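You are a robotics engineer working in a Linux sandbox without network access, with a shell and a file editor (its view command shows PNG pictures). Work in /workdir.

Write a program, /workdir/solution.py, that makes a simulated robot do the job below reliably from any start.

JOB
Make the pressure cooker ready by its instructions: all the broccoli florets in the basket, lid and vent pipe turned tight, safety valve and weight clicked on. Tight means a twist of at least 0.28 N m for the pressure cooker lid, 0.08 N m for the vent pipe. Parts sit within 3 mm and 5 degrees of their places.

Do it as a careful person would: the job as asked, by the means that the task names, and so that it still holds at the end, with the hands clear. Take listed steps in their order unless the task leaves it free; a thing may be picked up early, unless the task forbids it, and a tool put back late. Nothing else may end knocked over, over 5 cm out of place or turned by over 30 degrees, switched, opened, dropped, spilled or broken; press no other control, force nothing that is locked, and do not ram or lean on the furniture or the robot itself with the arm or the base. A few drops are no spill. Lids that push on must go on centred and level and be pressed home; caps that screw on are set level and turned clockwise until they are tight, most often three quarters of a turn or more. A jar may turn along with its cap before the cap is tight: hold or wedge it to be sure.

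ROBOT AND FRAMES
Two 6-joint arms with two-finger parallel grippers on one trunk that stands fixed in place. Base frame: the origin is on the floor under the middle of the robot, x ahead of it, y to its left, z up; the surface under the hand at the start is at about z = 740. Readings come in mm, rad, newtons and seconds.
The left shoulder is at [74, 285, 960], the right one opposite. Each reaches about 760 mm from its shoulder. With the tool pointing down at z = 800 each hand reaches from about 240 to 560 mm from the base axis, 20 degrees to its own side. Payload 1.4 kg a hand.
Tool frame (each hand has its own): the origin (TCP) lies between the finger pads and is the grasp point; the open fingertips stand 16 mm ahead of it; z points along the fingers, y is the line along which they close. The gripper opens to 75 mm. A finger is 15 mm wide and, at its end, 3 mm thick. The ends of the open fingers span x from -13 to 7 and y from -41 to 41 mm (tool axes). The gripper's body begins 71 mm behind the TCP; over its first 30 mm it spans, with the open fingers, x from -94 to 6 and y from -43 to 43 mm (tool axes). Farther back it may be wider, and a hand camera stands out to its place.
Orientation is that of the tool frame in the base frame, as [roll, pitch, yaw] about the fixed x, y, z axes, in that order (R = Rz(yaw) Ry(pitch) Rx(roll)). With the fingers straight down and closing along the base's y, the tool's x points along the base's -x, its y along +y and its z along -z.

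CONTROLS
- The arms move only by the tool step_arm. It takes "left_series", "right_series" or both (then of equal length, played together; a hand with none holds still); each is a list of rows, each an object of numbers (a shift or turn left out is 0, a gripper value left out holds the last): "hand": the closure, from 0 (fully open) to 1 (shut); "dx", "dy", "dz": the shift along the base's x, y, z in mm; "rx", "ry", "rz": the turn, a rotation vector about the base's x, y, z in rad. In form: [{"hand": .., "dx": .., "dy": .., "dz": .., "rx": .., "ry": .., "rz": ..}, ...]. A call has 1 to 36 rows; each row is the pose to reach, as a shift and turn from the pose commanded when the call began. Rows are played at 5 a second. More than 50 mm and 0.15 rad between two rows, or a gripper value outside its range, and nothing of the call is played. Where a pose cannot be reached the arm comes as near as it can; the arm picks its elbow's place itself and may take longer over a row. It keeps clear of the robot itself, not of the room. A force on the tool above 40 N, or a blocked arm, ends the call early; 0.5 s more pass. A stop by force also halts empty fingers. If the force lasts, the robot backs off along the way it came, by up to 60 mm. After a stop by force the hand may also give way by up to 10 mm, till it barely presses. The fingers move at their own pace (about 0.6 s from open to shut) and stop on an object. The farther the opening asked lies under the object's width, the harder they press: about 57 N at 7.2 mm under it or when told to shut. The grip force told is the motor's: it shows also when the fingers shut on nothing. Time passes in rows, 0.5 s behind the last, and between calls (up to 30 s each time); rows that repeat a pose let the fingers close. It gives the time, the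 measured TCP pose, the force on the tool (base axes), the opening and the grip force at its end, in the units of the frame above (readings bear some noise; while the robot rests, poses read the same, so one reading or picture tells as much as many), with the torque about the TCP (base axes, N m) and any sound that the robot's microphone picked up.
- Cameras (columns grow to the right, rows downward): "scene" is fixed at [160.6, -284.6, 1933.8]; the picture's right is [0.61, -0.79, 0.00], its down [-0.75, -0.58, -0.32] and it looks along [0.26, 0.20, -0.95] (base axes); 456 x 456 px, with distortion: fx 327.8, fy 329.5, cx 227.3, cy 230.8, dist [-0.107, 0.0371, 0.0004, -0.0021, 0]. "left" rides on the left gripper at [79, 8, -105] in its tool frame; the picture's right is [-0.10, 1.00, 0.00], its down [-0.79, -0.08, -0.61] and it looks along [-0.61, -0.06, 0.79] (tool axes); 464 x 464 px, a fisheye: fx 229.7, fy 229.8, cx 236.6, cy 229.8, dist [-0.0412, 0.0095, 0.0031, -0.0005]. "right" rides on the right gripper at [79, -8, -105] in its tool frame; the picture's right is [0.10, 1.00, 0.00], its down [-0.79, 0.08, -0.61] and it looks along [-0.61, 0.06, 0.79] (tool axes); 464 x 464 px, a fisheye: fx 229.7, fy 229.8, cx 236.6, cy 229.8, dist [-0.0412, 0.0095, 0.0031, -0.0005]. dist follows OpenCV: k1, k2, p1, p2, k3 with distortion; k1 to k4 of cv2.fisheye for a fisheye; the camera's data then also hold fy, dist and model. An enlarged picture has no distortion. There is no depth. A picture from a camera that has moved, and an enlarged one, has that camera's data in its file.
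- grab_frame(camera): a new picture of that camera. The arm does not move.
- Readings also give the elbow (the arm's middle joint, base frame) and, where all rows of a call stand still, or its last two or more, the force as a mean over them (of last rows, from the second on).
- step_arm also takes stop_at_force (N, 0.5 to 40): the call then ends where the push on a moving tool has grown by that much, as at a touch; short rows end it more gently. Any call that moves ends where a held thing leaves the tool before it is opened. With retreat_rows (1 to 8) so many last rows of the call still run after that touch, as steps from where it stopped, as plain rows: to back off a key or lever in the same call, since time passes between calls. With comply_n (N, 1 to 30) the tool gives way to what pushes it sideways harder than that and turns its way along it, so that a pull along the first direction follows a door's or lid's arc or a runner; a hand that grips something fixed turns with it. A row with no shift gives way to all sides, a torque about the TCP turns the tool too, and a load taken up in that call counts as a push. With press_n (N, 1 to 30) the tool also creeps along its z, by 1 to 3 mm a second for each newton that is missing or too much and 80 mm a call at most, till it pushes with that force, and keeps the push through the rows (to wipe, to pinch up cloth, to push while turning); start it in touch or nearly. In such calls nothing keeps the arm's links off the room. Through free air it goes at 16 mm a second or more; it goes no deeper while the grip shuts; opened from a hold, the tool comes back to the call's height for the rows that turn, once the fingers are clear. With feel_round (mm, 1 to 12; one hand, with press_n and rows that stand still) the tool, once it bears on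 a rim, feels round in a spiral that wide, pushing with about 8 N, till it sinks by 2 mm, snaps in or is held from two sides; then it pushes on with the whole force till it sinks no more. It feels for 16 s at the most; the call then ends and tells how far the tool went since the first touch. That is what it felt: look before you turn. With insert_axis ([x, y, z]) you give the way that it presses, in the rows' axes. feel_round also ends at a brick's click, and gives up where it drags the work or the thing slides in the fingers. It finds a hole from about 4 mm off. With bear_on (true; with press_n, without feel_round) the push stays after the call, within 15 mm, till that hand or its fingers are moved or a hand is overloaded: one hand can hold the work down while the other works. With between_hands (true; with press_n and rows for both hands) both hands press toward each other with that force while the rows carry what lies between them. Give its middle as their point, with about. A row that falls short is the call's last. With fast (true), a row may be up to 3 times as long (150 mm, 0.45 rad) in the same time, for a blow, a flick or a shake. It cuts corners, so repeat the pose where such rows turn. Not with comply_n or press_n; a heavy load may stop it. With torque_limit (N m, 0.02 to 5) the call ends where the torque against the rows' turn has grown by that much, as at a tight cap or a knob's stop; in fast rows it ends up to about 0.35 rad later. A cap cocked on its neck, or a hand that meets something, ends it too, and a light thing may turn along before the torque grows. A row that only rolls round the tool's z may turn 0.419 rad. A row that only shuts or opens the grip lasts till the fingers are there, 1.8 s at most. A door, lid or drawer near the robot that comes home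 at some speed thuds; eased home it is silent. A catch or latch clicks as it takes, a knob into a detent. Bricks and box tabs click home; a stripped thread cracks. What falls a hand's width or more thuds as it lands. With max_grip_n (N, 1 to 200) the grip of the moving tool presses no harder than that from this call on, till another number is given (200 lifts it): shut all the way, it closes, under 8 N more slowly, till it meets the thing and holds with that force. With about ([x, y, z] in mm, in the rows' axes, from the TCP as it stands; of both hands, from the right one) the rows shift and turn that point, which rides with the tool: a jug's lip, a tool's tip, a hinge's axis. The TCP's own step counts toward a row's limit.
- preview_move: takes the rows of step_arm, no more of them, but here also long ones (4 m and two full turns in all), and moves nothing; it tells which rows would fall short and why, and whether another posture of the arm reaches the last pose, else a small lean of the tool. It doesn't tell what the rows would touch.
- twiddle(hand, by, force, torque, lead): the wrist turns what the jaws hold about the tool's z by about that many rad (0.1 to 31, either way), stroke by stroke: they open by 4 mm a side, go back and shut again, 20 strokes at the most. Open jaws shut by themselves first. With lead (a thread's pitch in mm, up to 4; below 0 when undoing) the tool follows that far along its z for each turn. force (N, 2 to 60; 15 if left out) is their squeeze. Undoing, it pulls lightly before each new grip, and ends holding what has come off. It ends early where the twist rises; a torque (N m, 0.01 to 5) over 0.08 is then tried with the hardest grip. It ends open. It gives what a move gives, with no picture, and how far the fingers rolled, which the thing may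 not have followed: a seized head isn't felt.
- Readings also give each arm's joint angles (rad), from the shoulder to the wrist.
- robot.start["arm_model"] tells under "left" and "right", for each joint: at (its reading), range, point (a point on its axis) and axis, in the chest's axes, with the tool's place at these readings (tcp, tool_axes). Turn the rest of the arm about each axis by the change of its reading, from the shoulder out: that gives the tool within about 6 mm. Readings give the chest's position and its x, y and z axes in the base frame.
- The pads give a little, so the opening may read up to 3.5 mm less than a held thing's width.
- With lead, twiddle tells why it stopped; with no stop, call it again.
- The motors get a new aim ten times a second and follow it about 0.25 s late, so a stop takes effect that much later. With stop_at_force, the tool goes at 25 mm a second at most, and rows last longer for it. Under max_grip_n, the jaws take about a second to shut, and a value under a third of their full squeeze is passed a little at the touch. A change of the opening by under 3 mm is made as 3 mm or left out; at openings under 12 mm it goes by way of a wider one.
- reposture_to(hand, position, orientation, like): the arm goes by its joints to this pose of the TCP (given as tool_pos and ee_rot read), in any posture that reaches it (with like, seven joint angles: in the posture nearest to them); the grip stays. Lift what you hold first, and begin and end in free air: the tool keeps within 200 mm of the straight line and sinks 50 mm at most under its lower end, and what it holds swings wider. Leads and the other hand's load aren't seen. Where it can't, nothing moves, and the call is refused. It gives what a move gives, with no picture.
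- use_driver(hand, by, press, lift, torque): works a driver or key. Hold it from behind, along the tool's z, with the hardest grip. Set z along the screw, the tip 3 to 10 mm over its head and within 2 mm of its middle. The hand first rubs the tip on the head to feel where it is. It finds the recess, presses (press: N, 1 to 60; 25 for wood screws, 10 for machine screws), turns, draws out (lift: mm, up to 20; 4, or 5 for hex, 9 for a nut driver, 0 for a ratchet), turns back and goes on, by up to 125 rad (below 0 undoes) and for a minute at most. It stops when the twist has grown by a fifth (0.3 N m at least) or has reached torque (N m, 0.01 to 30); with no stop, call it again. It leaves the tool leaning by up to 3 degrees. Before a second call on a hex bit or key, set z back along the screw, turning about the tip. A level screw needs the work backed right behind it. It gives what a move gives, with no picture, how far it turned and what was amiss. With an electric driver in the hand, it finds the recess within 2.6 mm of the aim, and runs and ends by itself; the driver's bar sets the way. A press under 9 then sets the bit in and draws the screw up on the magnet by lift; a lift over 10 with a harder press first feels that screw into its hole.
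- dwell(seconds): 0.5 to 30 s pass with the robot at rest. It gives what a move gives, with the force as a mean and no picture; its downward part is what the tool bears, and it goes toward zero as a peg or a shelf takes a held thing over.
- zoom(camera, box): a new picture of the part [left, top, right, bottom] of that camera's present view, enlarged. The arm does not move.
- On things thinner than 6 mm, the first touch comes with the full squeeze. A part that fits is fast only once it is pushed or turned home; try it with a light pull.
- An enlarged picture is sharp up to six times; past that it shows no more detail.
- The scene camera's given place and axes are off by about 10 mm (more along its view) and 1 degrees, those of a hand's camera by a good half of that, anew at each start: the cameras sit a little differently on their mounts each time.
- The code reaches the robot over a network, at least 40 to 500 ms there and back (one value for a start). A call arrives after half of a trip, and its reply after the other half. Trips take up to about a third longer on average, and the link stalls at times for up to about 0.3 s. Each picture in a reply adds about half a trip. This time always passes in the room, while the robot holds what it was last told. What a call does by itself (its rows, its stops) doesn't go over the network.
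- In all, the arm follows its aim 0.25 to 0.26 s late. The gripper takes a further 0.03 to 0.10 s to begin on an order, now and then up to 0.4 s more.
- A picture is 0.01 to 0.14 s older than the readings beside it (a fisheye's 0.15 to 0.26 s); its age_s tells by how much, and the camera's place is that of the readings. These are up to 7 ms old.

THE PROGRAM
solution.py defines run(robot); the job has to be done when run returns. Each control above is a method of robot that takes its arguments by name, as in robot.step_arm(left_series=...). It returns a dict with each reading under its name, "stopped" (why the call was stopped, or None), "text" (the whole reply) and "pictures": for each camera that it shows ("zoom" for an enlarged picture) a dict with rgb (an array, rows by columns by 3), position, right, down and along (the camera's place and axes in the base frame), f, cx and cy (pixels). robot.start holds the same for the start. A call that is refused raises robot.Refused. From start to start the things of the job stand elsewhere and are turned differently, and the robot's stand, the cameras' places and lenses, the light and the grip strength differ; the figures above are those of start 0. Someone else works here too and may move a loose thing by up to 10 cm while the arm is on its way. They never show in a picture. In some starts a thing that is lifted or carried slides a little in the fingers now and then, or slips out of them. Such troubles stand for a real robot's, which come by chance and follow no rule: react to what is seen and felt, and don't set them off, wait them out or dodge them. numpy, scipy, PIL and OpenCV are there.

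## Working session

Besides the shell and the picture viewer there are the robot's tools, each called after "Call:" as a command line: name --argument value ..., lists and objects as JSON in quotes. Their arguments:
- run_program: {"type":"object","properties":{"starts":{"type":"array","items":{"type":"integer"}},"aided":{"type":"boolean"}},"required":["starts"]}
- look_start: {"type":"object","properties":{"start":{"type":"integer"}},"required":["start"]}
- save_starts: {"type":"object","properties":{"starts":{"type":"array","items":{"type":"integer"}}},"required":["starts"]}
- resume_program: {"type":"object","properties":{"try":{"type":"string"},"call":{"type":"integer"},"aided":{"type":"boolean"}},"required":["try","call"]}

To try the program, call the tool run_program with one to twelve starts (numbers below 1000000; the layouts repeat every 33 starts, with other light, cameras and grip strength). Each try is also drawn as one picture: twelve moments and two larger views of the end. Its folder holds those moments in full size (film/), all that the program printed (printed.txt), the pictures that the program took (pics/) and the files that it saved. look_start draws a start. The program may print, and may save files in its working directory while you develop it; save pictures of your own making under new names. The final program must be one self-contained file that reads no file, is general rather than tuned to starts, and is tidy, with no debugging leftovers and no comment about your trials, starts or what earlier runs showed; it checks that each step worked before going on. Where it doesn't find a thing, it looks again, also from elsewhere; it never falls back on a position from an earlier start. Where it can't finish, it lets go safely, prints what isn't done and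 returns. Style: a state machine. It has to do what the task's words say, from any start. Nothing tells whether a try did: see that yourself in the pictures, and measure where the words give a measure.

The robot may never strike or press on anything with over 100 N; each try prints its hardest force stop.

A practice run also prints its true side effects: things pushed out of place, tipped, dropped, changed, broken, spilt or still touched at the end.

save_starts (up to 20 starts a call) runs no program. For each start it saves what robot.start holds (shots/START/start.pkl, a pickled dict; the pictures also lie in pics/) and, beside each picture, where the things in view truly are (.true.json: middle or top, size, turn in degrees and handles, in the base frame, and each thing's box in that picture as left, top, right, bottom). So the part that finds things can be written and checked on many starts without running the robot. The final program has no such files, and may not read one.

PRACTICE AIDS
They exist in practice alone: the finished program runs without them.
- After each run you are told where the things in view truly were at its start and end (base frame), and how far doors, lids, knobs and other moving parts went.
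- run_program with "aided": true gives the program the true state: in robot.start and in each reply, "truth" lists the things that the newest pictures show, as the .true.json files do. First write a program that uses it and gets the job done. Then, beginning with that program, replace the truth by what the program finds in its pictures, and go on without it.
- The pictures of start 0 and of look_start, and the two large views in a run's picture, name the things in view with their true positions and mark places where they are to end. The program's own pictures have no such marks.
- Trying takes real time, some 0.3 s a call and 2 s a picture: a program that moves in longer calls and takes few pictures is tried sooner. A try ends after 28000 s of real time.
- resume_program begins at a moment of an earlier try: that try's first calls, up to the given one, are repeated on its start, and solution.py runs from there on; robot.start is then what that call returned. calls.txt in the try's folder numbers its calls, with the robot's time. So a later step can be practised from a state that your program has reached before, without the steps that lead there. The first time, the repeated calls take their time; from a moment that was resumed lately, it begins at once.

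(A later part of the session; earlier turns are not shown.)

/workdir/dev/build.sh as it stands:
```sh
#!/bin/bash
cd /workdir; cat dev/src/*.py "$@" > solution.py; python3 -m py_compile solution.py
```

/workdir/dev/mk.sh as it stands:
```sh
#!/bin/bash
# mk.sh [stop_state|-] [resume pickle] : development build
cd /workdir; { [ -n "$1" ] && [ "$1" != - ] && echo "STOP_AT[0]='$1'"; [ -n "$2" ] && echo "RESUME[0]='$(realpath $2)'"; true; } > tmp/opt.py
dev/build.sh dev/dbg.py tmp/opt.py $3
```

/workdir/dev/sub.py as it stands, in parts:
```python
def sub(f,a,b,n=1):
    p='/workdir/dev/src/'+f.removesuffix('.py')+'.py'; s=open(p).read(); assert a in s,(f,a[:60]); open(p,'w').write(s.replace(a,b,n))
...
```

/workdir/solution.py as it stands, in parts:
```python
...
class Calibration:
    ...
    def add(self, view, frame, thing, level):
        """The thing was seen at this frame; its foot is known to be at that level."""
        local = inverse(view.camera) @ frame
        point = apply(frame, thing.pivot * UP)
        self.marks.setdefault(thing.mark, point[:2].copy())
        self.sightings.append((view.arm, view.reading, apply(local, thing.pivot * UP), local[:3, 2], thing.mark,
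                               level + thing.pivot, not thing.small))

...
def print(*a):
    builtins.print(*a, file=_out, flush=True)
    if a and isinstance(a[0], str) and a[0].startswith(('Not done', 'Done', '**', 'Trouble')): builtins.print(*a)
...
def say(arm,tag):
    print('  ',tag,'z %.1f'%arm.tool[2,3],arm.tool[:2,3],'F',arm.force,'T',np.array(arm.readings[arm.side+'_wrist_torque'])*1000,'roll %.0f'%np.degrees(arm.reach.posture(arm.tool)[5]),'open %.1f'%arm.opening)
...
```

```bash
cd /workdir && cat dev/src/57_search.py dev/src/60_plan.py
```

```text
# ---------------------------------------------------------------- searching the table

CELL = 3.0
GRID = np.stack(np.meshgrid(np.arange(130, 1000, CELL), np.arange(-750, 870, CELL), indexing="ij"), -1)


def plan_view(view, height):
    """The picture laid onto a level plane, and where it shows that plane well."""
    points = np.dstack([GRID, np.full(GRID.shape[:2], height)])
    pixels = view.project(points)
    steep = np.linalg.norm(points - view.eye, axis=-1) < 2.6 * (view.eye[2] - height)
    return view.sample(view.sharp, pixels), view.shows(pixels) & steep


def tints(logs):
    """Red over green, green over blue, and green, as logarithms."""
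    return logs @ np.array([[1, 0, 0], [-1, 1, 1], [0, -1, 0]], np.float32)


def table_tint(views):
    """The commonest colour on the table's level before the robot, made warmer where much of the wood has a sheen."""
    samples = []
    for view in views:
        image, shown = plan_view(view, TABLE)
        samples.append(tints(image[shown & (np.abs(GRID - [520, 60]) < [200, 450]).all(2)]))
    samples = np.vstack(samples)
    tint = np.median(samples, 0)
    for _ in range(3):
        tint = np.median(samples[np.linalg.norm(samples[:, :2] - tint[:2], axis=1) < 0.2], 0)
    warmth = (samples - tint)[np.linalg.norm(samples[:, :2] - tint[:2], axis=1) < 0.25, :2].sum(1)
    return tint + max(np.percentile(warmth, 90) - 0.15, 0) * np.array([0.5, 0.5, 0])


def circle_places(view, radius, height, count=4):
    """Where the picture shows circles of about that radius at about that height."""
    image, shown = plan_view(view, height)
    slope = cv2.Sobel(image, cv2.CV_32F, 0, 1) + 1j * cv2.Sobel(image, cv2.CV_32F, 1, 0)
    slope = (slope * slope).sum(2) / ((np.abs(slope) ** 2).sum(2) + 1.0) * shown
    steps = np.arange(-int(1.2 * radius / CELL), int(1.2 * radius / CELL) + 1) * CELL
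    offsets, votes = steps[:, None] + 1j * steps, 0
    for scale in (0.93, 1.0, 1.07):
        band = np.exp(-0.5 * ((np.abs(offsets) - scale * radius) / 3) ** 2)
        kernel = band / band.sum() * np.exp(2j * np.angle(offsets))
        votes = np.maximum(votes, sum(cv2.filter2D(part(slope), -1, part(kernel), borderType=cv2.BORDER_CONSTANT)
                                      for part in (np.real, np.imag)))
    tops = (votes == ndimage.maximum_filter(votes, 15)) & (votes > 0.2)
    return GRID[tops][np.argsort(-votes[tops])[:count]]


def coloured_right(view, frame, bands):
    """Whether circles round the thing's middle are as warm in colour, beside the table's, as they should be."""
    for radius, height, least, most in bands:
        pixels = view.project(apply(frame, circle(radius, height)))
        warmth = (tints(view.sample(view.sharp, pixels)) - view.arm.table_tint)[view.shows(pixels), :2].sum(1)
        if len(warmth) and np.mean((warmth > least) & (warmth < most)) < 0.5:
            return False
    return True


def best_cluster(votes, width):
    """Of (place, merit, ...) tuples, those around the place that has most merit near it."""
    def near(vote):
        return [other for other in votes if flat_distance(vote[0], other[0]) < width]
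    return max((near(vote) for vote in votes), key=lambda group: sum(one[1] for one in group), default=[])


def round_sightings(thing, views, level, others=()):
    """Fits of a big round thing, clear of the others, that agree with each other, as (place, merit, view, fit)."""
    votes = []
    for view in views:
        for x, y in circle_places(view, thing.radius - 2, level + thing.pivot):
            if any(flat_distance((x, y), other.place) < 0.6 * (thing.radius + other.radius) for other in others):
                continue
            found = fit(view, thing.edges, pose([x, y, level]), leeway(18, 18, 0.05), 12, thing.pivot)
            if found.seen > 0.45 and found.score > 0.48 and coloured_right(view, found.frame, thing.bands):
                merit = (found.score - 0.35) * np.exp(-0.5 * ((found.place[2] - level) / 30) ** 2)
                votes.append((found.place, merit, view, found))
    return best_cluster(votes, 55)


def hidden_by(view, things, margin=4.0):
    """The picture's pixels that those things cover."""
    return view.covered([thing.hull(margin) for thing in things if thing.frame is not None])


def blobs(view, thing, height, hidden=False):
    """Patches of the thing's colour and size, as (place at that height, pixels)."""
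    blur = 0.8 if view.fisheye is not None else 2.0
    mask = thing.coloured(tints(view.logs(blur)) - view.arm.table_tint) & (view.clear > 0) & ~np.asarray(hidden)
    count, labels = cv2.connectedComponents(cv2.morphologyEx(mask.astype(np.uint8), cv2.MORPH_CLOSE, np.ones((3, 3))))
    found = []
    for label in 1 + np.flatnonzero(np.bincount(labels.ravel(), minlength=count)[1:] >= 12):
        pixels = np.argwhere(labels == label)[:, ::-1].astype(float)
        middle = pixels.mean(0)
        ray, right, down = view.rays(middle + [[0, 0], [1, 0], [0, 1]])
        place = view.on_level(middle, height)
        area = len(pixels) * norm(np.cross(right - ray, down - ray)) * norm(place - view.eye) ** 2
        narrow, wide = np.linalg.eigvalsh(np.cov(pixels.T) + np.eye(2) / 12)
        compact = wide < 12 * narrow and len(pixels) > 7 * np.sqrt(narrow * wide)
        if ray[2] < -0.15 and compact and thing.area[0] < area < thing.area[1]:
            found.append((place, pixels))
    return found


def small_sightings(thing, views, covers, chart):
    """Places on the table where a small thing seems to be, the likeliest first."""
    votes = []
    for view in views:
        for place, _ in blobs(view, thing, TABLE + 3 + thing.pivot, hidden_by(view, covers)):
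            if chart.on_table(place, -8) and norm(place - view.eye) < 750:
                votes.append((place, (350 / max(norm(place - view.eye), 250)) ** 2))
    places = []
    while votes:
        group = best_cluster(votes, 22)
        places.append(np.average([vote[0] for vote in group], 0, [vote[1] for vote in group]))
        votes = [vote for vote in votes if flat_distance(vote[0], places[-1]) > 35]
    return places


def distance_map(mask):
    """The distance from the marked cells in mm, negative inside them."""
    if not mask.any():
        return np.full(mask.shape, 1000.0)
    return CELL * (ndimage.distance_transform_edt(~mask) - ndimage.distance_transform_edt(mask))


def look_up(chart, points):
    cells = np.round((np.asarray(points)[..., :2] - GRID[0, 0]) / CELL).astype(int)
    return chart[np.clip(cells[..., 0], 0, chart.shape[0] - 1), np.clip(cells[..., 1], 0, chart.shape[1] - 1)]


def opened(mask, cells):
    return cv2.morphologyEx(mask.astype(np.uint8), cv2.MORPH_OPEN, np.ones((cells, cells))) > 0


class Chart:
    """The table without the job's parts: its edges, the prep board, other low things and the instruction card."""

    def __init__(self, views, things, drying_place):
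        layers = []
        for view in views:
            image, shown = plan_view(view, TABLE + 3)
            pixels = np.clip(np.round(view.project(np.dstack([GRID, np.full(shown.shape, TABLE + 3)]))), 0, view.size - 1)
            shown &= ~hidden_by(view, things, 6)[pixels[..., 1].astype(int), pixels[..., 0].astype(int)]
            layers.append(np.ma.array(tints(image) - view.arm.table_tint, mask=np.dstack([~shown] * 3)))
        red, green, light = np.moveaxis(np.ma.median(np.ma.stack(layers), 0).filled(0.0), 2, 0)
        grey, yellow = red + green < -0.2, green - red + 0.25 * light > 0.21
        wood = ~grey & ~yellow
        x, y = GRID[:, 0, 0], GRID[0, :, 1]
        share = ndimage.uniform_filter1d(wood[:, (y > -300) & (y < 500)].mean(1), 3)
        self.front = x[np.flatnonzero((share < 0.35) & (x < 420)).max(initial=0)] + CELL
        near = (x > self.front + 5) & (x < self.front + 250)
        self.right = y[np.argmax(ndimage.gaussian_filter1d(np.median((red + green)[near], 0), 2, order=1) * (y < -380))]
        share = ndimage.uniform_filter1d(wood[(x > self.front + 5) & (x < self.front + 330)].mean(0), 3)
        self.left = y[np.flatnonzero((share < 0.2) & (y > 480)).min(initial=len(y) - 1)] - CELL
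        self.inside = np.min([GRID[..., 0] - self.front, GRID[..., 1] - self.right, self.left - GRID[..., 1]], 0)

        board = np.zeros(wood.shape, np.uint8)
        cream = opened((red < -0.14) & (light > 0.5) & (self.inside > 0) & (GRID[..., 0] < self.front + 280), 3)
        count, labels = cv2.connectedComponents(cv2.dilate(cream.astype(np.uint8), np.ones((9, 9))))
        if count > 1:
            cells = np.argwhere(cream & (labels == np.argmax(np.bincount(labels[cream]))))[:, ::-1]
            cv2.fillConvexPoly(board, np.round(cv2.boxPoints(cv2.minAreaRect(cells))).astype(np.int32), 1)
        self.board = distance_map(board > 0)
        other = (self.inside > 6) & (self.board > 7)
        self.card = distance_map(opened(grey & other & (GRID[..., 0] > self.front + 280), 15))
        _, labels = cv2.connectedComponents(opened(yellow & other & (red > -0.25), 4).astype(np.uint8))
        low = (labels > 0) & (np.bincount(labels.ravel())[labels] * CELL ** 2 > 800)
        self.low = distance_map(low | (np.linalg.norm(GRID - drying_place[:2], axis=2) < 100))

    def on_table(self, place, margin):
        return look_up(self.inside, place) > margin and look_up(self.card, place) > margin

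    def level(self, place):
        return TABLE + 8.0 if look_up(self.board, place) < 0 else TABLE


NO_POSTS = np.zeros((0, 5))
BODY_FRONT, BODY_TOP, BODY_BERTH = 147.0, 905.0, 29.0


class Room:
    """All that a hand and its load have to keep clear of."""

    def __init__(self, chart, posts):
        self.chart, self.posts = chart, np.vstack([NO_POSTS, *posts])

    def clearance(self, centres, sizes):
        """For each bunch of balls, with their radii and allowances, the least distance from the room."""
        height, (radii, allowances) = centres[..., 2], sizes.T

        def apart(beside, above):
            return np.hypot(np.maximum(beside, 0), np.maximum(above, 0)) + np.minimum(np.maximum(beside, above), 0)

        body = apart(centres[..., 0] - BODY_FRONT, height - BODY_TOP) - np.maximum(BODY_BERTH - radii, 0)
        least = np.minimum(height - TABLE + allowances, body)
        for x, y, inner, outer, top in self.posts:
            close = np.hypot(centres[..., 0, 0] - x, centres[..., 0, 1] - y) < outer + 320
            out = np.hypot(centres[close, :, 0] - x, centres[close, :, 1] - y)
            distance = apart(np.maximum(out - outer, inner - out), height[close] - top)
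            least[close] = np.minimum(least[close], distance + allowances)
        if self.chart is not None:
            least = np.minimum(least, centres[..., 1] - self.chart.right)
            for layer, top in ((self.chart.board, 8), (self.chart.low, 12), (self.chart.card, 275)):
                least = np.minimum(least, apart(look_up(layer, centres), height - TABLE - top) + allowances)
        return np.min(least - radii, -1)


# ---------------------------------------------------------------- planning grips, stopovers and the pot's way

HOVER, NEAR = 60.0, 24.0
OVERREACH = -7.0
STOPOVER = 7.0
CROWDED = 135.0
Move = collections.namedtuple("Move", "arm tool spot cost")


def effort(arm, tools, room, opening):
    """What speaks against each pose of the tool; infinite where it is out of reach or would hit something."""
    slack = np.min([arm.slack(tools), arm.slack(backed(tools, NEAR)) + 4, arm.slack(raised(tools, NEAR)) + 4], 0)
    cost, within = np.full(slack.shape, np.inf), slack > 4
    tools, balls = tools[within], hand_shape(opening)
    clearance = np.minimum(arm.clearance(room, tools, balls), arm.clearance(room, backed(tools, 40), balls))
    exits = np.array([raised(tools, height) for height in range(45, 166, 30)])
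    cramped = (clearance > 1) & (exits[..., 2, 3] < TABLE + 220) & (arm.slack(exits) < 0)
    leaving = np.full(cramped.shape, np.inf)
    leaving[cramped] = arm.clearance(room, arm.drawn_in(exits[cramped]), balls)
    clearance = np.minimum(clearance, leaving.min(0) - 14)
    strain = (np.maximum(24 - slack[within], 0) / 5 + np.maximum(14 - clearance, 0) / 2
              + 4 * np.arccos(np.clip(-tools[:, 2, 2], -1, 1)) + 0.6 * np.abs(arm.reach.posture(tools)[5]))
    cost[within] = np.where(clearance > 1, strain + 8 * arm.failures_at(tools), np.inf)
    return cost


def blindness(tools, room, depth):
    """What speaks against each pose where something stands between the camera and a point that far ahead."""
    shares = np.array([0.2, 0.3, 0.4, 0.5, 0.65, 0.8])
    balls = np.array([(79 * share, 0, depth - (105 + depth + NEAR) * share, 5, 0) for share in shares])
    clearance = room.clearance(carried(tools, balls), balls[:, 3:])
    return np.where(clearance < -5, np.inf, 9.0 * (clearance < 0))


def grip_effort(arm, thing, tools, room):
    """The effort of taking the thing with each pose of the tool. A small thing has to be in sight."""
    costs = effort(arm, tools, room, thing.opening)
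    if thing.small:
        costs[costs < np.inf] += blindness(tools[costs < np.inf], room, 8)
    return costs


def margins(points, chart, posts):
    """How far the points are from everything that stands on the table, and from its edges."""
    least = np.min([look_up(layer, points) for layer in (chart.inside, chart.card, chart.low)], 0)
    for x, y, _, outer, _ in posts:
        least = np.minimum(least, np.hypot(points[..., 0] - x, points[..., 1] - y) - outer)
    return least


def free_spots(thing, room, feet):
    """Frames in which the thing could be set down, on the table or on the board, and what speaks against each."""
    points = GRID[::3, ::3].reshape(-1, 2)
    board = look_up(room.chart.board, points)
    margin = margins(points, room.chart, room.posts) - thing.radius
    margin = np.minimum(margin, np.where(board > 0, board - thing.radius, 1.5 * (-board - min(thing.radius, 22))))
    distance = np.min([np.linalg.norm(points - foot[:2], axis=1) for foot in feet], 0)
    spots, taken = [], np.zeros(len(points), bool)
    for index in np.argsort(distance / 20 - np.minimum(margin, 45)):
        if margin[index] > 8 and distance[index] < 640 and not taken[index]:
            taken |= np.linalg.norm(points - points[index], axis=1) < 40
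            spots.append((pose([*points[index], room.chart.level(points[index])]), max(35 - margin[index], 0) / 6))
    return spots


def plan_move(thing, arms, room, goal=None, keep_off=None):
    """The first move of the easiest way to bring the thing to one of the goal's frames in the first arm's hand,
    or None if there is no way.

    With keep_off, posts that mark ground to be cleared, the thing is to be set down somewhere else, within reach.
    """
    grips, drawbacks, unfitness = (np.array(part) for part in zip(*thing.grips()))
    eased = np.array([thing.tip(one) @ one for one in grips])

    def rate(arm, frames, room, upright):
        """For each frame and grip, the effort in the best stance and the tool's pose in it."""
        each = [thing.stances(frame)[:, None] @ (grips if is_lying(frame) else upright) for frame in frames]
        tools = np.concatenate(each)
        costs = np.split(grip_effort(arm, thing, tools, room), np.cumsum([len(some) for some in each])[:-1])
        return np.array([cost.min(0) for cost in costs]), tools[costs[0].argmin(0), np.arange(len(grips))]

    finish = drawbacks + unfitness
    if goal is not None:
        finish += effort(arms[0], goal[:, None] @ grips, room, thing.release).min(0)
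    here = [rate(arm, [thing.frame], room, grips) for arm in arms]
    total = here[0][0][0] + finish
    best = Move(arms[0], here[0][1][total.argmin()], None, total.min() if keep_off is None else np.inf)
    later = room if keep_off is None else Room(room.chart, [room.posts, keep_off])
    spots = free_spots(thing, later, [arm.reach.foot for arm in arms])
    if spots and best.cost > finish.min() + STOPOVER + 3:
        frames, levels, against = zip(*[(frame, spot[2, 3], cost) for spot, cost in spots for frame in thing.rests(spot)])
        there = [rate(arm, frames, later, eased)[0] + np.array(against)[:, None] for arm in arms]
        onward = np.min(there[0] + finish, 1)
        if keep_off is not None:
            onward = np.minimum(onward, np.min(np.array(there) + drawbacks, (0, 2)) + finish.min() + 3 * STOPOVER)
        for costs in there * 2:
            leaving = np.min(costs + onward[:, None], 0) + drawbacks + STOPOVER
            onward = np.minimum(onward, np.min(costs + leaving, 1))
        for arm, (cost, tools), costs in zip(arms, here, there):
            total = cost + drawbacks + costs + onward[:, None] + STOPOVER
            if total.min() < best.cost:
                spot, index = np.unravel_index(total.argmin(), total.shape)
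                best = Move(arm, tools[index], (frames[spot], levels[spot]), total.min())
    return best if best.cost < np.inf else None


def taking_effort(arm, thing, frame, room):
    grips = np.array([one for one, _, _ in thing.grips()])
    return grip_effort(arm, thing, thing.stances(frame)[:, None] @ grips, room).min()


def plan_pull(lid, arm, room):
    """For a lid that is too far off to be lifted: the effort, where to grip it, and the shift that brings it nearer."""
    bearing = arm.reach.bearing(lid.place)
    shifts = np.array([-length * toward(bearing + rad(angle)) for length in range(30, 161, 13) for angle in range(-40, 41, 10)])
    ways = lid.place + np.linspace(0, 1, 6)[:, None, None] * shifts
    spare = np.minimum(margins(ways, room.chart, room.posts), look_up(room.chart.board, ways)) - lid.radius
    spare = np.min(spare + np.maximum(12 - spare[0], 0), 0)
    taking = [min(taking_effort(arm, Lid(), shifted(lid.frame, shift + 15 * toward(bearing)), room), 60 + shift @ toward(bearing) / 8)
              for shift in shifts]
    grips, drawbacks, _ = (np.array(part) for part in zip(*lid.grips()))
    tools, balls = lid.plumb @ grips, hand_shape(lid.opening)
    slack = arm.slack(tools)
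    slack[slack > -40] = arm.slack_as_read(tools[slack > -40])
    drawbacks += np.where(slack < OVERREACH, np.inf, np.maximum(20 - slack, 0) / 2 + 6 * np.abs(arm.reach.posture(tools)[4]))
    drawbacks += 3 * arm.failures_at(tools)
    chosen = np.argsort(drawbacks + np.maximum(15 - arm.clearance(room, tools, balls), 0) / 3)[:30]
    pulls = np.tile(tools[chosen], (3, len(shifts), 1, 1, 1))
    pulls[..., :3, 3] += np.array([0, 0.5, 1])[:, None, None, None] * shifts[:, None]
    clearance = arm.clearance(room, pulls, balls).min(0)
    cost = ((taking + np.linalg.norm(shifts, axis=1) / 40 + np.maximum(25 - spare, 0) / 4)[:, None]
            + np.maximum(15 - clearance, 0) / 3 + drawbacks[chosen])
    cost[(spare[:, None] < 5) | (clearance < -1)] = np.inf
    shift, index = np.unravel_index(cost.argmin(), cost.shape)
    print("   pull", type(lid).__name__, cost.min(), slack[chosen][index], clearance[shift, index], shifts[shift], np.degrees(arm.reach.posture(tools[chosen[index]])[3:]), grips[chosen[index]][:3, 3])
    return cost.min(), tools[chosen[index]], shifts[shift]


def plan_way(pot, foot, chart, loose):
    """Points along which to slide the pot to where the arm works best, and the loose things that are in the way."""
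    ground = np.min([chart.inside + 16, chart.board, chart.low, chart.card - 45], 0) - 80
    points = GRID[::2, ::2].reshape(-1, 2)
    distance = np.linalg.norm(points - foot[:2], axis=1)
    ends = points[(look_up(ground, points) > 8) & (distance > 290) & (distance < 410)]
    if not len(ends):
        raise Trouble("there is no room for the pot within reach")
    shares = np.linspace(0, 1, 21)[:, None]
    across = unit(ends - pot.place[:2])[:, ::-1] * [1, -1]
    bows = np.arange(-120, 121, 15)
    ways = (pot.place[:2] + shares * (ends - pot.place[:2])[:, None, None]
            + bows[:, None, None] * np.sin(np.pi * shares) * across[:, None, None])
    room = look_up(ground, ways)
    room = np.min(room + np.maximum(22 - room[..., :1], 0) * np.maximum(1 - 4 * shares[:, 0], 0), 2)
    distance = np.linalg.norm(ends - foot[:2], axis=1)[:, None]
    cost = (np.maximum(22 - room, 0) ** 2 / 25 + np.abs(bows) / 60 + np.linalg.norm(ends - pot.place[:2], axis=1)[:, None] / 80
            + np.maximum(np.abs(distance - 335) - 20, 0) ** 2 / 110)
    gaps = []
    for thing in loose:
        apart = np.linalg.norm(ways - thing.middle[:2], axis=3)
        passing = np.min(apart - np.minimum(80 + thing.radius + 14, apart[..., :1] - 2 + 40 * shares[:, 0]), 2)
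        gaps.append(np.minimum(passing, apart[..., -1] - (CROWDED + thing.radius if thing.small else 0)))
        shifting = 40 if flat_distance(thing.place, pot.place) < CROWDED else 12 if thing.radius > 90 else 6
        cost += np.where(gaps[-1] < 0, shifting + 20 * thing.stuck, np.maximum(15 - gaps[-1], 0) / 8)
    best = np.unravel_index(cost.argmin(), cost.shape)
    return ways[best], [thing for thing, spare in zip(loose, gaps) if spare[best] < 0]
```

```bash
cd /workdir && cat dev/src/70_bench.py
```

```text
# ---------------------------------------------------------------- finding, taking and setting down

# Azimuth (degrees), radius, height, pitch and roll (degrees) of the postures from which the table is searched.
LOOKOUTS = {"left": [(-35, 300, 250, 8, 0), (-20, 330, 220, 3, 60), (-12, 320, 240, 28, 0), (22, 310, 240, 20, 0),
                     (18, 330, 220, 3, -65)],
            "right": [(40, 300, 250, 8, 0), (15, 330, 220, 3, -60), (18, 320, 240, 28, 0), (-4, 300, 240, 12, 0),
                      (5, 330, 220, 3, 60)]}


class Bench:
    """The two arms and what they know of the table."""

    def __init__(self, robot):
        readings = dict(robot.start)
        self.left, self.right = self.arms = [Arm(robot, side, readings) for side in ("left", "right")]
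        self.calibration, self.chart, self.wanted = Calibration(self.arms), None, None
        self.pot, self.lid, self.basket, self.trivet, self.ring = self.big = [Pot(), Lid(), Basket(), Trivet(), Ring()]
        self.pipe, self.valve, self.weight, self.florets = Pipe(), Valve(), Weight(), [Floret() for _ in range(3)]
        self.things = self.big + [self.pipe, self.valve, self.weight] + self.florets
        self.ring.level = TABLE + 15

    def room(self, *without):
        if self.chart is None:
            return Room(None, [[(520, 50, SOLID, 400, TABLE + 120)]])
        held = [arm.held for arm in self.arms]
        return Room(self.chart, [thing.obstacles() for thing in self.things
                                 if thing.frame is not None and thing not in without and thing not in held])

    def park(self, arm):
        """Draw the arm up and swing it out to its own side, as far as the wall allows."""
        azimuths = [45] if arm is self.left else [-5] if self.chart is None else [-45, -35, -25, -15, -5]
        tools = np.array([arm.reach.tool([rad(azimuth), 250, 220, 0.1, 0, 0]) for azimuth in azimuths])
        tool = tools[np.argmax(np.minimum(arm.clearance(self.room(), tools, hand_shape(FULL_OPENING)), 50))]
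        if gap(arm.tool, tool)[0] > 30:
            arm.travel(tool, self.room())

    def use(self, arm):
        self.park(self.right if arm is self.left else self.left)

    def look_about(self, arm, swing=0.0):
        """Go from lookout to lookout and give a picture at each."""
        self.use(arm)
        for azimuth, radius, height, pitch, roll in LOOKOUTS[arm.side]:
            posture = [rad(azimuth + swing), radius, height, rad(pitch), 0, rad(roll)]
            arm.travel(arm.reach.tool(posture), self.room(), FULL_OPENING)
            yield arm.view()

    def survey(self, swing):
        """Calibrate both hands, chart the table and find the things on it."""
        views = []
        for arm in self.arms:
            own, fingers = zip(*[(view, arm.finger_view()) for view in self.look_about(arm, swing)])
            if not arm.calibrate_camera(fingers):
                raise Trouble("the %s camera does not make out its fingers" % arm.side)
            for view in own:
                view.aim()
            arm.table_tint = table_tint(own)
            views += own
        self.calibration = Calibration(self.arms)
        for thing in self.big:
            sightings = round_sightings(thing, views, thing.level)
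            if not sightings:
                raise Trouble("the %s is not to be seen" % thing.name)
            for _, _, view, found in sightings:
                self.calibration.add(view, found.frame, thing, thing.level)
        self.calibration.solve(4)
        for view in views:
            view.aim()
        for thing in self.big:
            thing.frame = thing.find_turn(views, pose([*self.calibration.marks[thing.mark], thing.level]))
            thing.fitted = True
        self.chart = Chart(views, self.big[:4], self.ring.place)
        for thing in self.things[len(self.big):]:
            self.pick_out(thing, views)

    def pick_out(self, thing, views):
        """Find roughly where a thing stands on the table. True if these pictures show it."""
        if thing.small:
            covers = [self.pot, self.lid, self.basket] + [self.ring] * (thing is self.weight)
            claimed = [other.place for other in self.things
                       if other is not thing and other.name == thing.name and other.frame is not None]
            places = [place for place in small_sightings(thing, views, covers, self.chart)
                      if all(flat_distance(place, other) > 30 for other in claimed)]
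            levels = [self.chart.level(place) for place in places]
            if not places and self.lid.frame is not None:
                levels = [self.lid.place[2] + 25]
                places = [place for view in views for place, _ in blobs(view, thing, levels[0] + thing.pivot)
                          if 28 < flat_distance(place, self.lid.place) < 85 and norm(place - view.eye) < 350]
            if not places:
                return False
            thing.level = levels[0]
            frame = pose([*places[0][:2], thing.level])
        else:
            others = [other for other in self.big[1:] if other.name != thing.name and other.frame is not None
                      and flat_distance(other.place, self.pot.place) > self.pot.radius]
            on_pot = [TABLE + self.pot.top] * (thing in (self.ring, self.lid))
            for level in [thing.level] + [one for one in [TABLE] + on_pot if abs(one - thing.level) > 25]:
                sightings = round_sightings(thing, views, level, others)
                sightings = [one for one in sightings if level < TABLE + 50 or flat_distance(one[0], self.pot.place) < 110]
                if sightings:
                    break
            else:
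                return False
            thing.level = level
            _, _, view, found = max(sightings, key=lambda one: one[1])
            frame = thing.find_turn([view], found.frame)
        thing.frame, thing.mark, thing.fitted = frame, object(), not thing.small
        return True

    def search(self, arm, thing):
        """Look for a thing that is not where it was: from here, from higher up, then from all the lookouts."""
        if self.pick_out(thing, [arm.view()]):
            return
        arm.travel(arm.drawn_in(raised(arm.tool, max(TABLE + 230 - arm.tool[2, 3], 0))), self.room(), FULL_OPENING)
        if self.pick_out(thing, [arm.view()]):
            return
        for swing in (0, 8):
            for other in sorted(self.arms, key=lambda one: one is not arm):
                if self.pick_out(thing, list(self.look_about(other, swing))):
                    return
        raise Trouble("the %s is nowhere to be seen" % thing.name)

    def sight(self, arm, thing, spread):
        """Measure a thing at rest that is thought to be within that spread of its frame. True if it is there."""
        view = arm.close_view(thing.middle, thing.top / 2 + 12 + 1.5 * spread) if thing.small else arm.view()
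        frame = thing.measure(view, spread)
        if frame is None:
            return False
        if flat_distance(frame[:3, 3], thing.place) > 20:
            thing.mark = object()
        if thing.bands and tilt_of(frame) < rad(4) and abs(frame[2, 3] - thing.level) < 10:
            local = inverse(view.camera) @ frame
            self.calibration.add(view, frame, thing, thing.level)
            self.calibration.solve(1)
            view.aim()
            frame = view.camera @ local
        thing.frame, thing.fitted = frame, True
        return True

    def inspect(self, thing):
        """Get a close look at a thing of which only the place is known."""
        for _ in range(4):
            if thing.frame is None:
                self.search(self.left, thing)
            if thing.fitted:
                return
            tools = pose(thing.middle) @ np.array([grip(np.zeros(3), depth, lean, yaw) for depth in (80, 125)
                                                   for lean in (0, 20, 40) for yaw in range(0, 360, 20)])
            blind = np.concatenate([np.minimum(blindness(some, self.room(thing), depth), 25) + depth / 30
                                    for some, depth in zip(np.split(tools, 2), (80, 125))])
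            costs = np.array([effort(arm, tools, self.room(), FULL_OPENING) + blind for arm in self.arms])
            side, index = np.unravel_index(costs.argmin(), costs.shape)
            if costs.min() == np.inf:
                raise Trouble("the %s is out of reach" % thing.name)
            arm = self.arms[side]
            self.use(arm)
            arm.travel(tools[index], self.room(), FULL_OPENING)
            if not self.sight(arm, thing, 22):
                arm.failures.append(tools[index])
                self.search(arm, thing)
        if not thing.fitted:
            raise Trouble("the %s cannot be made out" % thing.name)

    def grasp(self, arm, thing, tool):
        """Steer the fingers to that pose on the thing and shut them. False if it turned out to be elsewhere."""
        def leeways(tool):
            clearance = arm.clearance(self.room(thing), raised(tool, thing.sunk)[None], hand_shape(thing.opening))
            return np.minimum([arm.slack_as_read([tool])[0], clearance[0]], 3)

        self.use(arm)
        planned = leeways(tool)
        arm.travel(arm.drawn_in(backed(tool, HOVER)), self.room(), thing.opening)
        for look, spread in enumerate((15, 6, 6, 6)):
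            before = thing.frame
            if not self.sight(arm, thing, spread):
                arm.failures.append(tool)
                arm.line(arm.drawn_in(raised(arm.tool, 50)))
                self.search(arm, thing)
                return False
            moved = thing.motion_since(before) @ tool
            length, angle = gap(moved, tool)
            if length > 18 or angle > rad(15) or np.any(leeways(moved) < planned - 5):
                arm.failures += [tool] * int(length < 10)
                arm.line(arm.drawn_in(raised(arm.tool, NEAR)))
                return False
            tool, back = moved, NEAR * (look == 0 or look < 3 and length > 7)
            lift = thing.small * max(thing.bottom + 2.2 - apply(tool, fingertips(thing.opening))[:, 2].min(), 0)
            arm.settle(backed(raised(tool, lift), back), thing.speed)
            if not back:
                break
        there = gap(arm.tool, raised(tool, lift))[0] < 7
        if there:
            arm.shut(thing.squeeze)
            thing.mark = object()
        if not there or not thing.width[0] < arm.opening < thing.width[1]:
            arm.failures.append(tool)
            self.let_go(arm, thing.opening)
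            raise Trouble("the fingers missed the " + thing.name)
        arm.held, arm.hold, arm.origin = thing, inverse(raised(tool, lift)) @ thing.frame, None
        return True

    def take(self, arm, thing, tool):
        if not self.grasp(arm, thing, tool):
            return False
        arm.origin = (thing.frame, thing.level)
        arm.steer(arm.drawn_in(raised(arm.tool, 30)), 50.0)
        self.check_hold(arm)
        return True

    def check_hold(self, arm, view=None):
        """See that the thing is still in the hand, and how it sits there."""
        thing = arm.held
        thing.frame = arm.tool @ arm.hold
        if arm.opening < thing.width[0]:
            raise Trouble("the %s slipped out of the fingers" % thing.name)
        if thing.edges:
            view = view or (arm.close_view(thing.middle, thing.top / 2 + 16) if thing.small else arm.view())
            pinch, across = apply(arm.tool, 8 * UP), arm.tool[:3, 1]
            fits = [fit(view, thing.edges, turned(thing.frame, turn(share * thing.swinging * across), pinch),
                        leeway_in_hand(arm.tool, 3, thing.swinging), 6, thing.pivot) for share in (0, -1.3, 1.3, -3.3, 3.3)]
            found = max(fits, key=lambda one: one.score - 0.2 * gap(one.frame, thing.frame)[1])
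            if found.score > thing.least_score:
                thing.frame, arm.hold = found.frame, inverse(arm.tool) @ found.frame

    def easiest(self, arm, frames):
        """Of the frames that the held thing might get, the one that suits the arm best."""
        cost = effort(arm, frames @ inverse(arm.hold), self.room(), arm.held.release)
        return frames[np.argmin(np.where(cost < np.inf, cost, 1000 - arm.slack(frames @ inverse(arm.hold))))]

    def let_go(self, arm, opening, rise=45.0):
        if arm.held:
            arm.held.frame, arm.held = arm.tool @ arm.hold, None
        arm.set_opening(opening, max_grip_n=200)
        arm.line(arm.drawn_in(raised(arm.tool, rise)), 60.0)

    def set_down(self, arm, frame, level):
        thing = arm.held
        landing = self.easiest(arm, arm.landings(frame))
        arm.travel(arm.drawn_in(raised(landing, 25) @ inverse(arm.hold)), self.room())
        self.check_hold(arm)
        arm.settle(raised(landing, 10) @ inverse(arm.hold), 50.0)
        arm.steer(raised(landing, -1) @ inverse(arm.hold), 20.0)
        self.let_go(arm, thing.release)
        thing.frame, thing.level = pose(frame[:3, 3], levelled(landing, frame[:3, 2])[:3, :3]), level

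    def put_aside(self, arm):
        """Set down what the hand holds, on a free spot near by, or else where it was taken."""
        thing, room = arm.held, self.room()
        thing.frame = arm.tool @ arm.hold
        choices = [(effort(arm, arm.landings(frame) @ inverse(arm.hold), room, thing.release).min() + against
                    + flat_distance(spot[:3, 3], thing.place) / 50, frame, spot[2, 3])
                   for spot, against in free_spots(thing, room, [arm.reach.foot]) for frame in thing.rests(spot)]
        self.set_down(arm, *min([(np.inf, *arm.origin)] + choices, key=lambda choice: choice[0])[1:])

    def free_hand(self, arm):
        """After trouble: set down what is still held, or note where it was lost, and back off."""
        thing = arm.held
        if thing is not None and arm.origin:
            arm.shut(thing.squeeze)
            if arm.opening > thing.width[0]:
                arm.line(arm.drawn_in(raised(arm.tool, 25)), 40.0)
                return self.put_aside(arm)
            frame, arm.held = arm.tool @ arm.hold, None
            thing.level = self.chart.level(frame[:3, 3])
            thing.frame, thing.fitted = shifted(levelled(frame), (thing.level - frame[2, 3]) * UP), False
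        if arm.held or arm.clearance(self.room(), arm.tool[None], arm.shape())[0] < 20:
            self.let_go(arm, min(arm.opening + 12, FULL_OPENING))

    def leave_below(self, arm):
        """The last way to get rid of a load: lower it until it touches, and let go."""
        if arm.held:
            arm.held.frame = arm.tool @ arm.hold
            arm.line(raised(arm.tool, TABLE - arm.held.bottom), 25.0, stop_at_force=10)
            self.let_go(arm, arm.held.release)

    def look_at_far_lid(self):
        """See from nearer by where the lid lies and how it is turned."""
        arm, lid = self.left, self.lid
        self.use(arm)
        for _ in range(3):
            arm.travel(arm.reach.tool([arm.reach.bearing(lid.place), 440, 200, rad(12), 0, 0]), self.room(), FULL_OPENING)
            view = arm.close_view(lid.middle, 135)
            frame = lid.measure(view, 20)
            if frame is not None:
                lid.frame = raised(lid.find_turn([view], frame), lid.level - frame[2, 3])
                print("   far lid", lid.place, np.degrees(heading(lid.frame[:, 0])))
                return
            self.search(arm, lid)
        raise Trouble("the lid cannot be made out")

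    def pull_lid_nearer(self):
        arm = self.left
        self.look_at_far_lid()
        pulls = []
        for lid in (FarLid(), FarthestLid()):
            lid.frame = self.lid.frame
            pulls.append((*plan_pull(lid, arm, self.room(self.lid)), lid))
        cost, tool, shift, lid = min(pulls, key=lambda pull: pull[0])
        if cost == np.inf:
            raise Trouble("the lid is out of reach")
        try:
            if self.grasp(arm, lid, tool):
                arm.line(shifted(arm.tool, shift), 16.0)
                lid.frame, arm.held = arm.tool @ arm.hold, None
                arm.set_opening(lid.release, max_grip_n=200)
                arm.steer(backed(arm.tool, NEAR), 40.0)
                arm.steer(arm.drawn_in(raised(arm.tool, 70)), 60.0)
                if not self.sight(arm, lid, 20):
                    self.search(arm, lid)
        finally:
            self.lid.frame, self.lid.mark = lid.frame, object()

    def fetch(self, thing, goal=None, keep_off=None):
        """Get a thing into the left hand with a grip that suits the goal, or else just off the ground to keep off."""
        self.wanted = thing
        for _ in range(10):
            self.inspect(thing)
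            thing.frame = raised(thing.frame, thing.sunk)
            move = plan_move(thing, self.arms, self.room(thing), goal, keep_off)
            if move is None and thing is self.lid:
                self.pull_lid_nearer()
            elif move is None:
                raise Trouble("there is no way to take the " + thing.name)
            elif self.take(move.arm, thing, move.tool):
                if move.spot:
                    self.set_down(move.arm, *move.spot)
                if not move.spot or keep_off is not None:
                    return
        raise Trouble("the %s could not be got hold of" % thing.name)
```

```bash
cd /workdir && cat > dev/clean.sh <<'EOF'
#!/bin/bash
# the final program: the sources without their debug lines
cd /workdir; cat dev/src/*.py | grep -v 'print("   \|^ *say(arm' > solution.py; python3 -m py_compile solution.py
EOF
chmod +x dev/clean.sh; dev/clean.sh
wc solution.py; grep -n 'print(\|say(' solution.py; awk 'length>125' solution.py | wc -l; awk 'length>120' solution.py | wc -l; python3 -m pyflakes solution.py 2>&1 | head; python3 - <<'EOF'
import re,ast,collections
src=open('/workdir/solution.py').read()
t=ast.parse(src)
names=set()
for n in ast.walk(t):
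    if isinstance(n,(ast.FunctionDef,ast.ClassDef)): names.add(n.name)
    if isinstance(n,ast.Name) and isinstance(n.ctx,ast.Store): names.add(n.id)
    if isinstance(n,ast.Attribute) and isinstance(n.ctx,ast.Store): names.add(n.attr)
loads=collections.Counter()
for n in ast.walk(t):
    if isinstance(n,ast.Name) and isinstance(n.ctx,ast.Load): loads[n.id]+=1
    if isinstance(n,ast.Attribute) and isinstance(n.ctx,ast.Load): loads[n.attr]+=1
    if isinstance(n,ast.Constant) and isinstance(n.value,str): loads[n.value]+=1
print([n for n in names if not loads[n]])
# unused locals and arguments
for f in ast.walk(t):
    if isinstance(f,ast.FunctionDef):
        st={n.id for n in ast.walk(f) if isinstance(n,ast.Name) and isinstance(n.ctx,ast.Store)}|{a.arg for a in f.args.args}
        ld={n.id for n in ast.walk(f) if isinstance(n,ast.Name) and isinstance(n.ctx,ast.Load)}
        u=st-ld-{'_','self'}
        if u: print(f.name,u)
EOF
awk 'length>120 {print FILENAME":"FNR": "$0}' dev/src/*.py | grep -v 'print("   ' | cut -c1-200
```

```text
  2631  15506 129975 solution.py
2616:        print("Not done: " + ", ".join(STEPS[step] for step in self.undone) if self.undone else "Done.")
2625:            print("Trouble: %s." % trouble)
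6
25
python3.13: No module named pyflakes
['_']
pot_edges {'eye'}
handle_edges {'eye'}
basket_edges {'eye'}
unfitness {'lean'}
find_turn {'views'}
dev/src/20_kin.py:107:     return np.array([(x, side * (opening / 2 + 1), z) for x, z in ((6.8, 16.8), (-4.6, 16.7), (-19, 0)) for side in (-1, 1)])
dev/src/30_view.py:81:         blocks = [(block[:, None] + shares * (block - block[:, None])).reshape(-1, 3) for block in hand_blocks(self.opening)]
dev/src/40_parts.py:110:     rows[:, :3] += 1.5 * np.sign(np.sum(rows[:, 6:9] * outward, 1, keepdims=True)) * outward + 2 * np.sign(rows[:, 8:9]) * UP
dev/src/45_things.py:201:         return [apply(self.frame, turned_body(profile, count=24)) for profile in ([(75, 0), (75, 41)], [(11, 40), (11, 76)])]
dev/src/45_things.py:215:         hoops = np.stack([apply(self.frame, circle(radius, height, 36)) for radius in (78, 89) for height in (-1, 10)], 1)
dev/src/45_things.py:254:     """The lid where it can only be dragged: the hand lies low and the fingertips just get round knob, socket or stud."""
dev/src/45_things.py:263:                    for boss, facing in ((SOCKET, 0), (STUD, 180)) for lean in (52, 57, 60) for yaw in range(-40, 41, 10)])
dev/src/45_things.py:295:         """A view from the side tells little about the floret's distance and heading: if it has not moved, it keeps them."""
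dev/src/45_things.py:311:         return [(grip([-9 * np.sin(rad(yaw)) ** 2, 0, 20], 7, lean, yaw), 14 * abs(np.sin(rad(yaw))) ** 1.5 + 4 * (lean > 30), 0.0)
dev/src/50_arm.py:176:             if not self.line(goal, 10.0, stop_at_force=12) or self.force[2] > borne + 3 or self.tool[2, 3] < goal[2, 3] + 0.7:
dev/src/55_calib.py:44:                 weight[:3, :3] = (np.eye(3) - along) / (0.5 + (distance / 280) ** 2) + along / (1 + (distance / 150) ** 2)
dev/src/57_search.py:145:             pixels = np.clip(np.round(view.project(np.dstack([GRID, np.full(shown.shape, TABLE + 3)]))), 0, view.size - 1)
dev/src/60_plan.py:93:         frames, levels, against = zip(*[(frame, spot[2, 3], cost) for spot, cost in spots for frame in thing.rests(spot)])
dev/src/60_plan.py:117:     shifts = np.array([-length * toward(bearing + rad(angle)) for length in range(30, 161, 13) for angle in range(-40, 41, 10)])
dev/src/60_plan.py:121:     taking = [min(taking_effort(arm, Lid(), shifted(lid.frame, shift + 15 * toward(bearing)), room), 60 + shift @ toward(bearing) / 8)
dev/src/60_plan.py:127:     drawbacks += np.where(slack < OVERREACH, np.inf, np.maximum(20 - slack, 0) / 2 + 6 * np.abs(arm.reach.posture(tools)[4]))
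dev/src/60_plan.py:157:     cost = (np.maximum(22 - room, 0) ** 2 / 25 + np.abs(bows) / 60 + np.linalg.norm(ends - pot.place[:2], axis=1)[:, None] / 80
dev/src/70_bench.py:101:                 sightings = [one for one in sightings if level < TABLE + 50 or flat_distance(one[0], self.pot.place) < 110]
dev/src/70_bench.py:222:                         leeway_in_hand(arm.tool, 3, thing.swinging), 6, thing.pivot) for share in (0, -1.3, 1.3, -3.3, 3.3)]
dev/src/70_bench.py:283:             arm.travel(arm.reach.tool([arm.reach.bearing(lid.place), 440, 200, rad(12), 0, 0]), self.room(), FULL_OPENING)
dev/src/80_job.py:7: STEPS = {"put_trivet": "trivet in the pot", "put_basket": "basket on the trivet", "put_florets": "florets in the basket",
dev/src/80_job.py:9:          "put_pipe": "vent pipe turned tight", "put_valve": "safety valve clicked on", "put_weight": "weight clicked on"}
dev/src/80_job.py:314:                 swing = heading(frame[:, 0]) - heading((pot.frame @ self.aboard[lid])[:, 0]) if lid in self.aboard else 0.0
dev/src/80_job.py:435:             found = max((fit(view, thing.seated_edges or thing.edges, frame, leeway(1.5, 1 + above / 2, 0.02, 0.2), 4, thing.pivot)
dev/src/80_job.py:494:         """Free the hands, see where the pot is now, and take up the work again, from the last part that is still loose."""
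```

```bash
cd /workdir && cp -r dev/src tmp/src_before_tidy && cat > tmp/ed.py <<'EOF'
import sys; sys.path.insert(0,'/workdir/dev')
from sub import *
import os
os.chdir('/workdir')
print(open('/workdir/dev/sub.py').read())
EOF
python3 tmp/ed.py
```

```text
def sub(f,a,b,n=1):
    p='/workdir/dev/src/'+f.removesuffix('.py')+'.py'; s=open(p).read(); assert a in s,(f,a[:60]); open(p,'w').write(s.replace(a,b,n))
def between(f,a,b,new):
    """replace from the start of a up to (not including) b"""
    p='/workdir/dev/src/'+f.removesuffix('.py')+'.py'; s=open(p).read(); i=s.index(a); j=s.index(b,i+1) if b else len(s); open(p,'w').write(s[:i]+new+s[j:])
```

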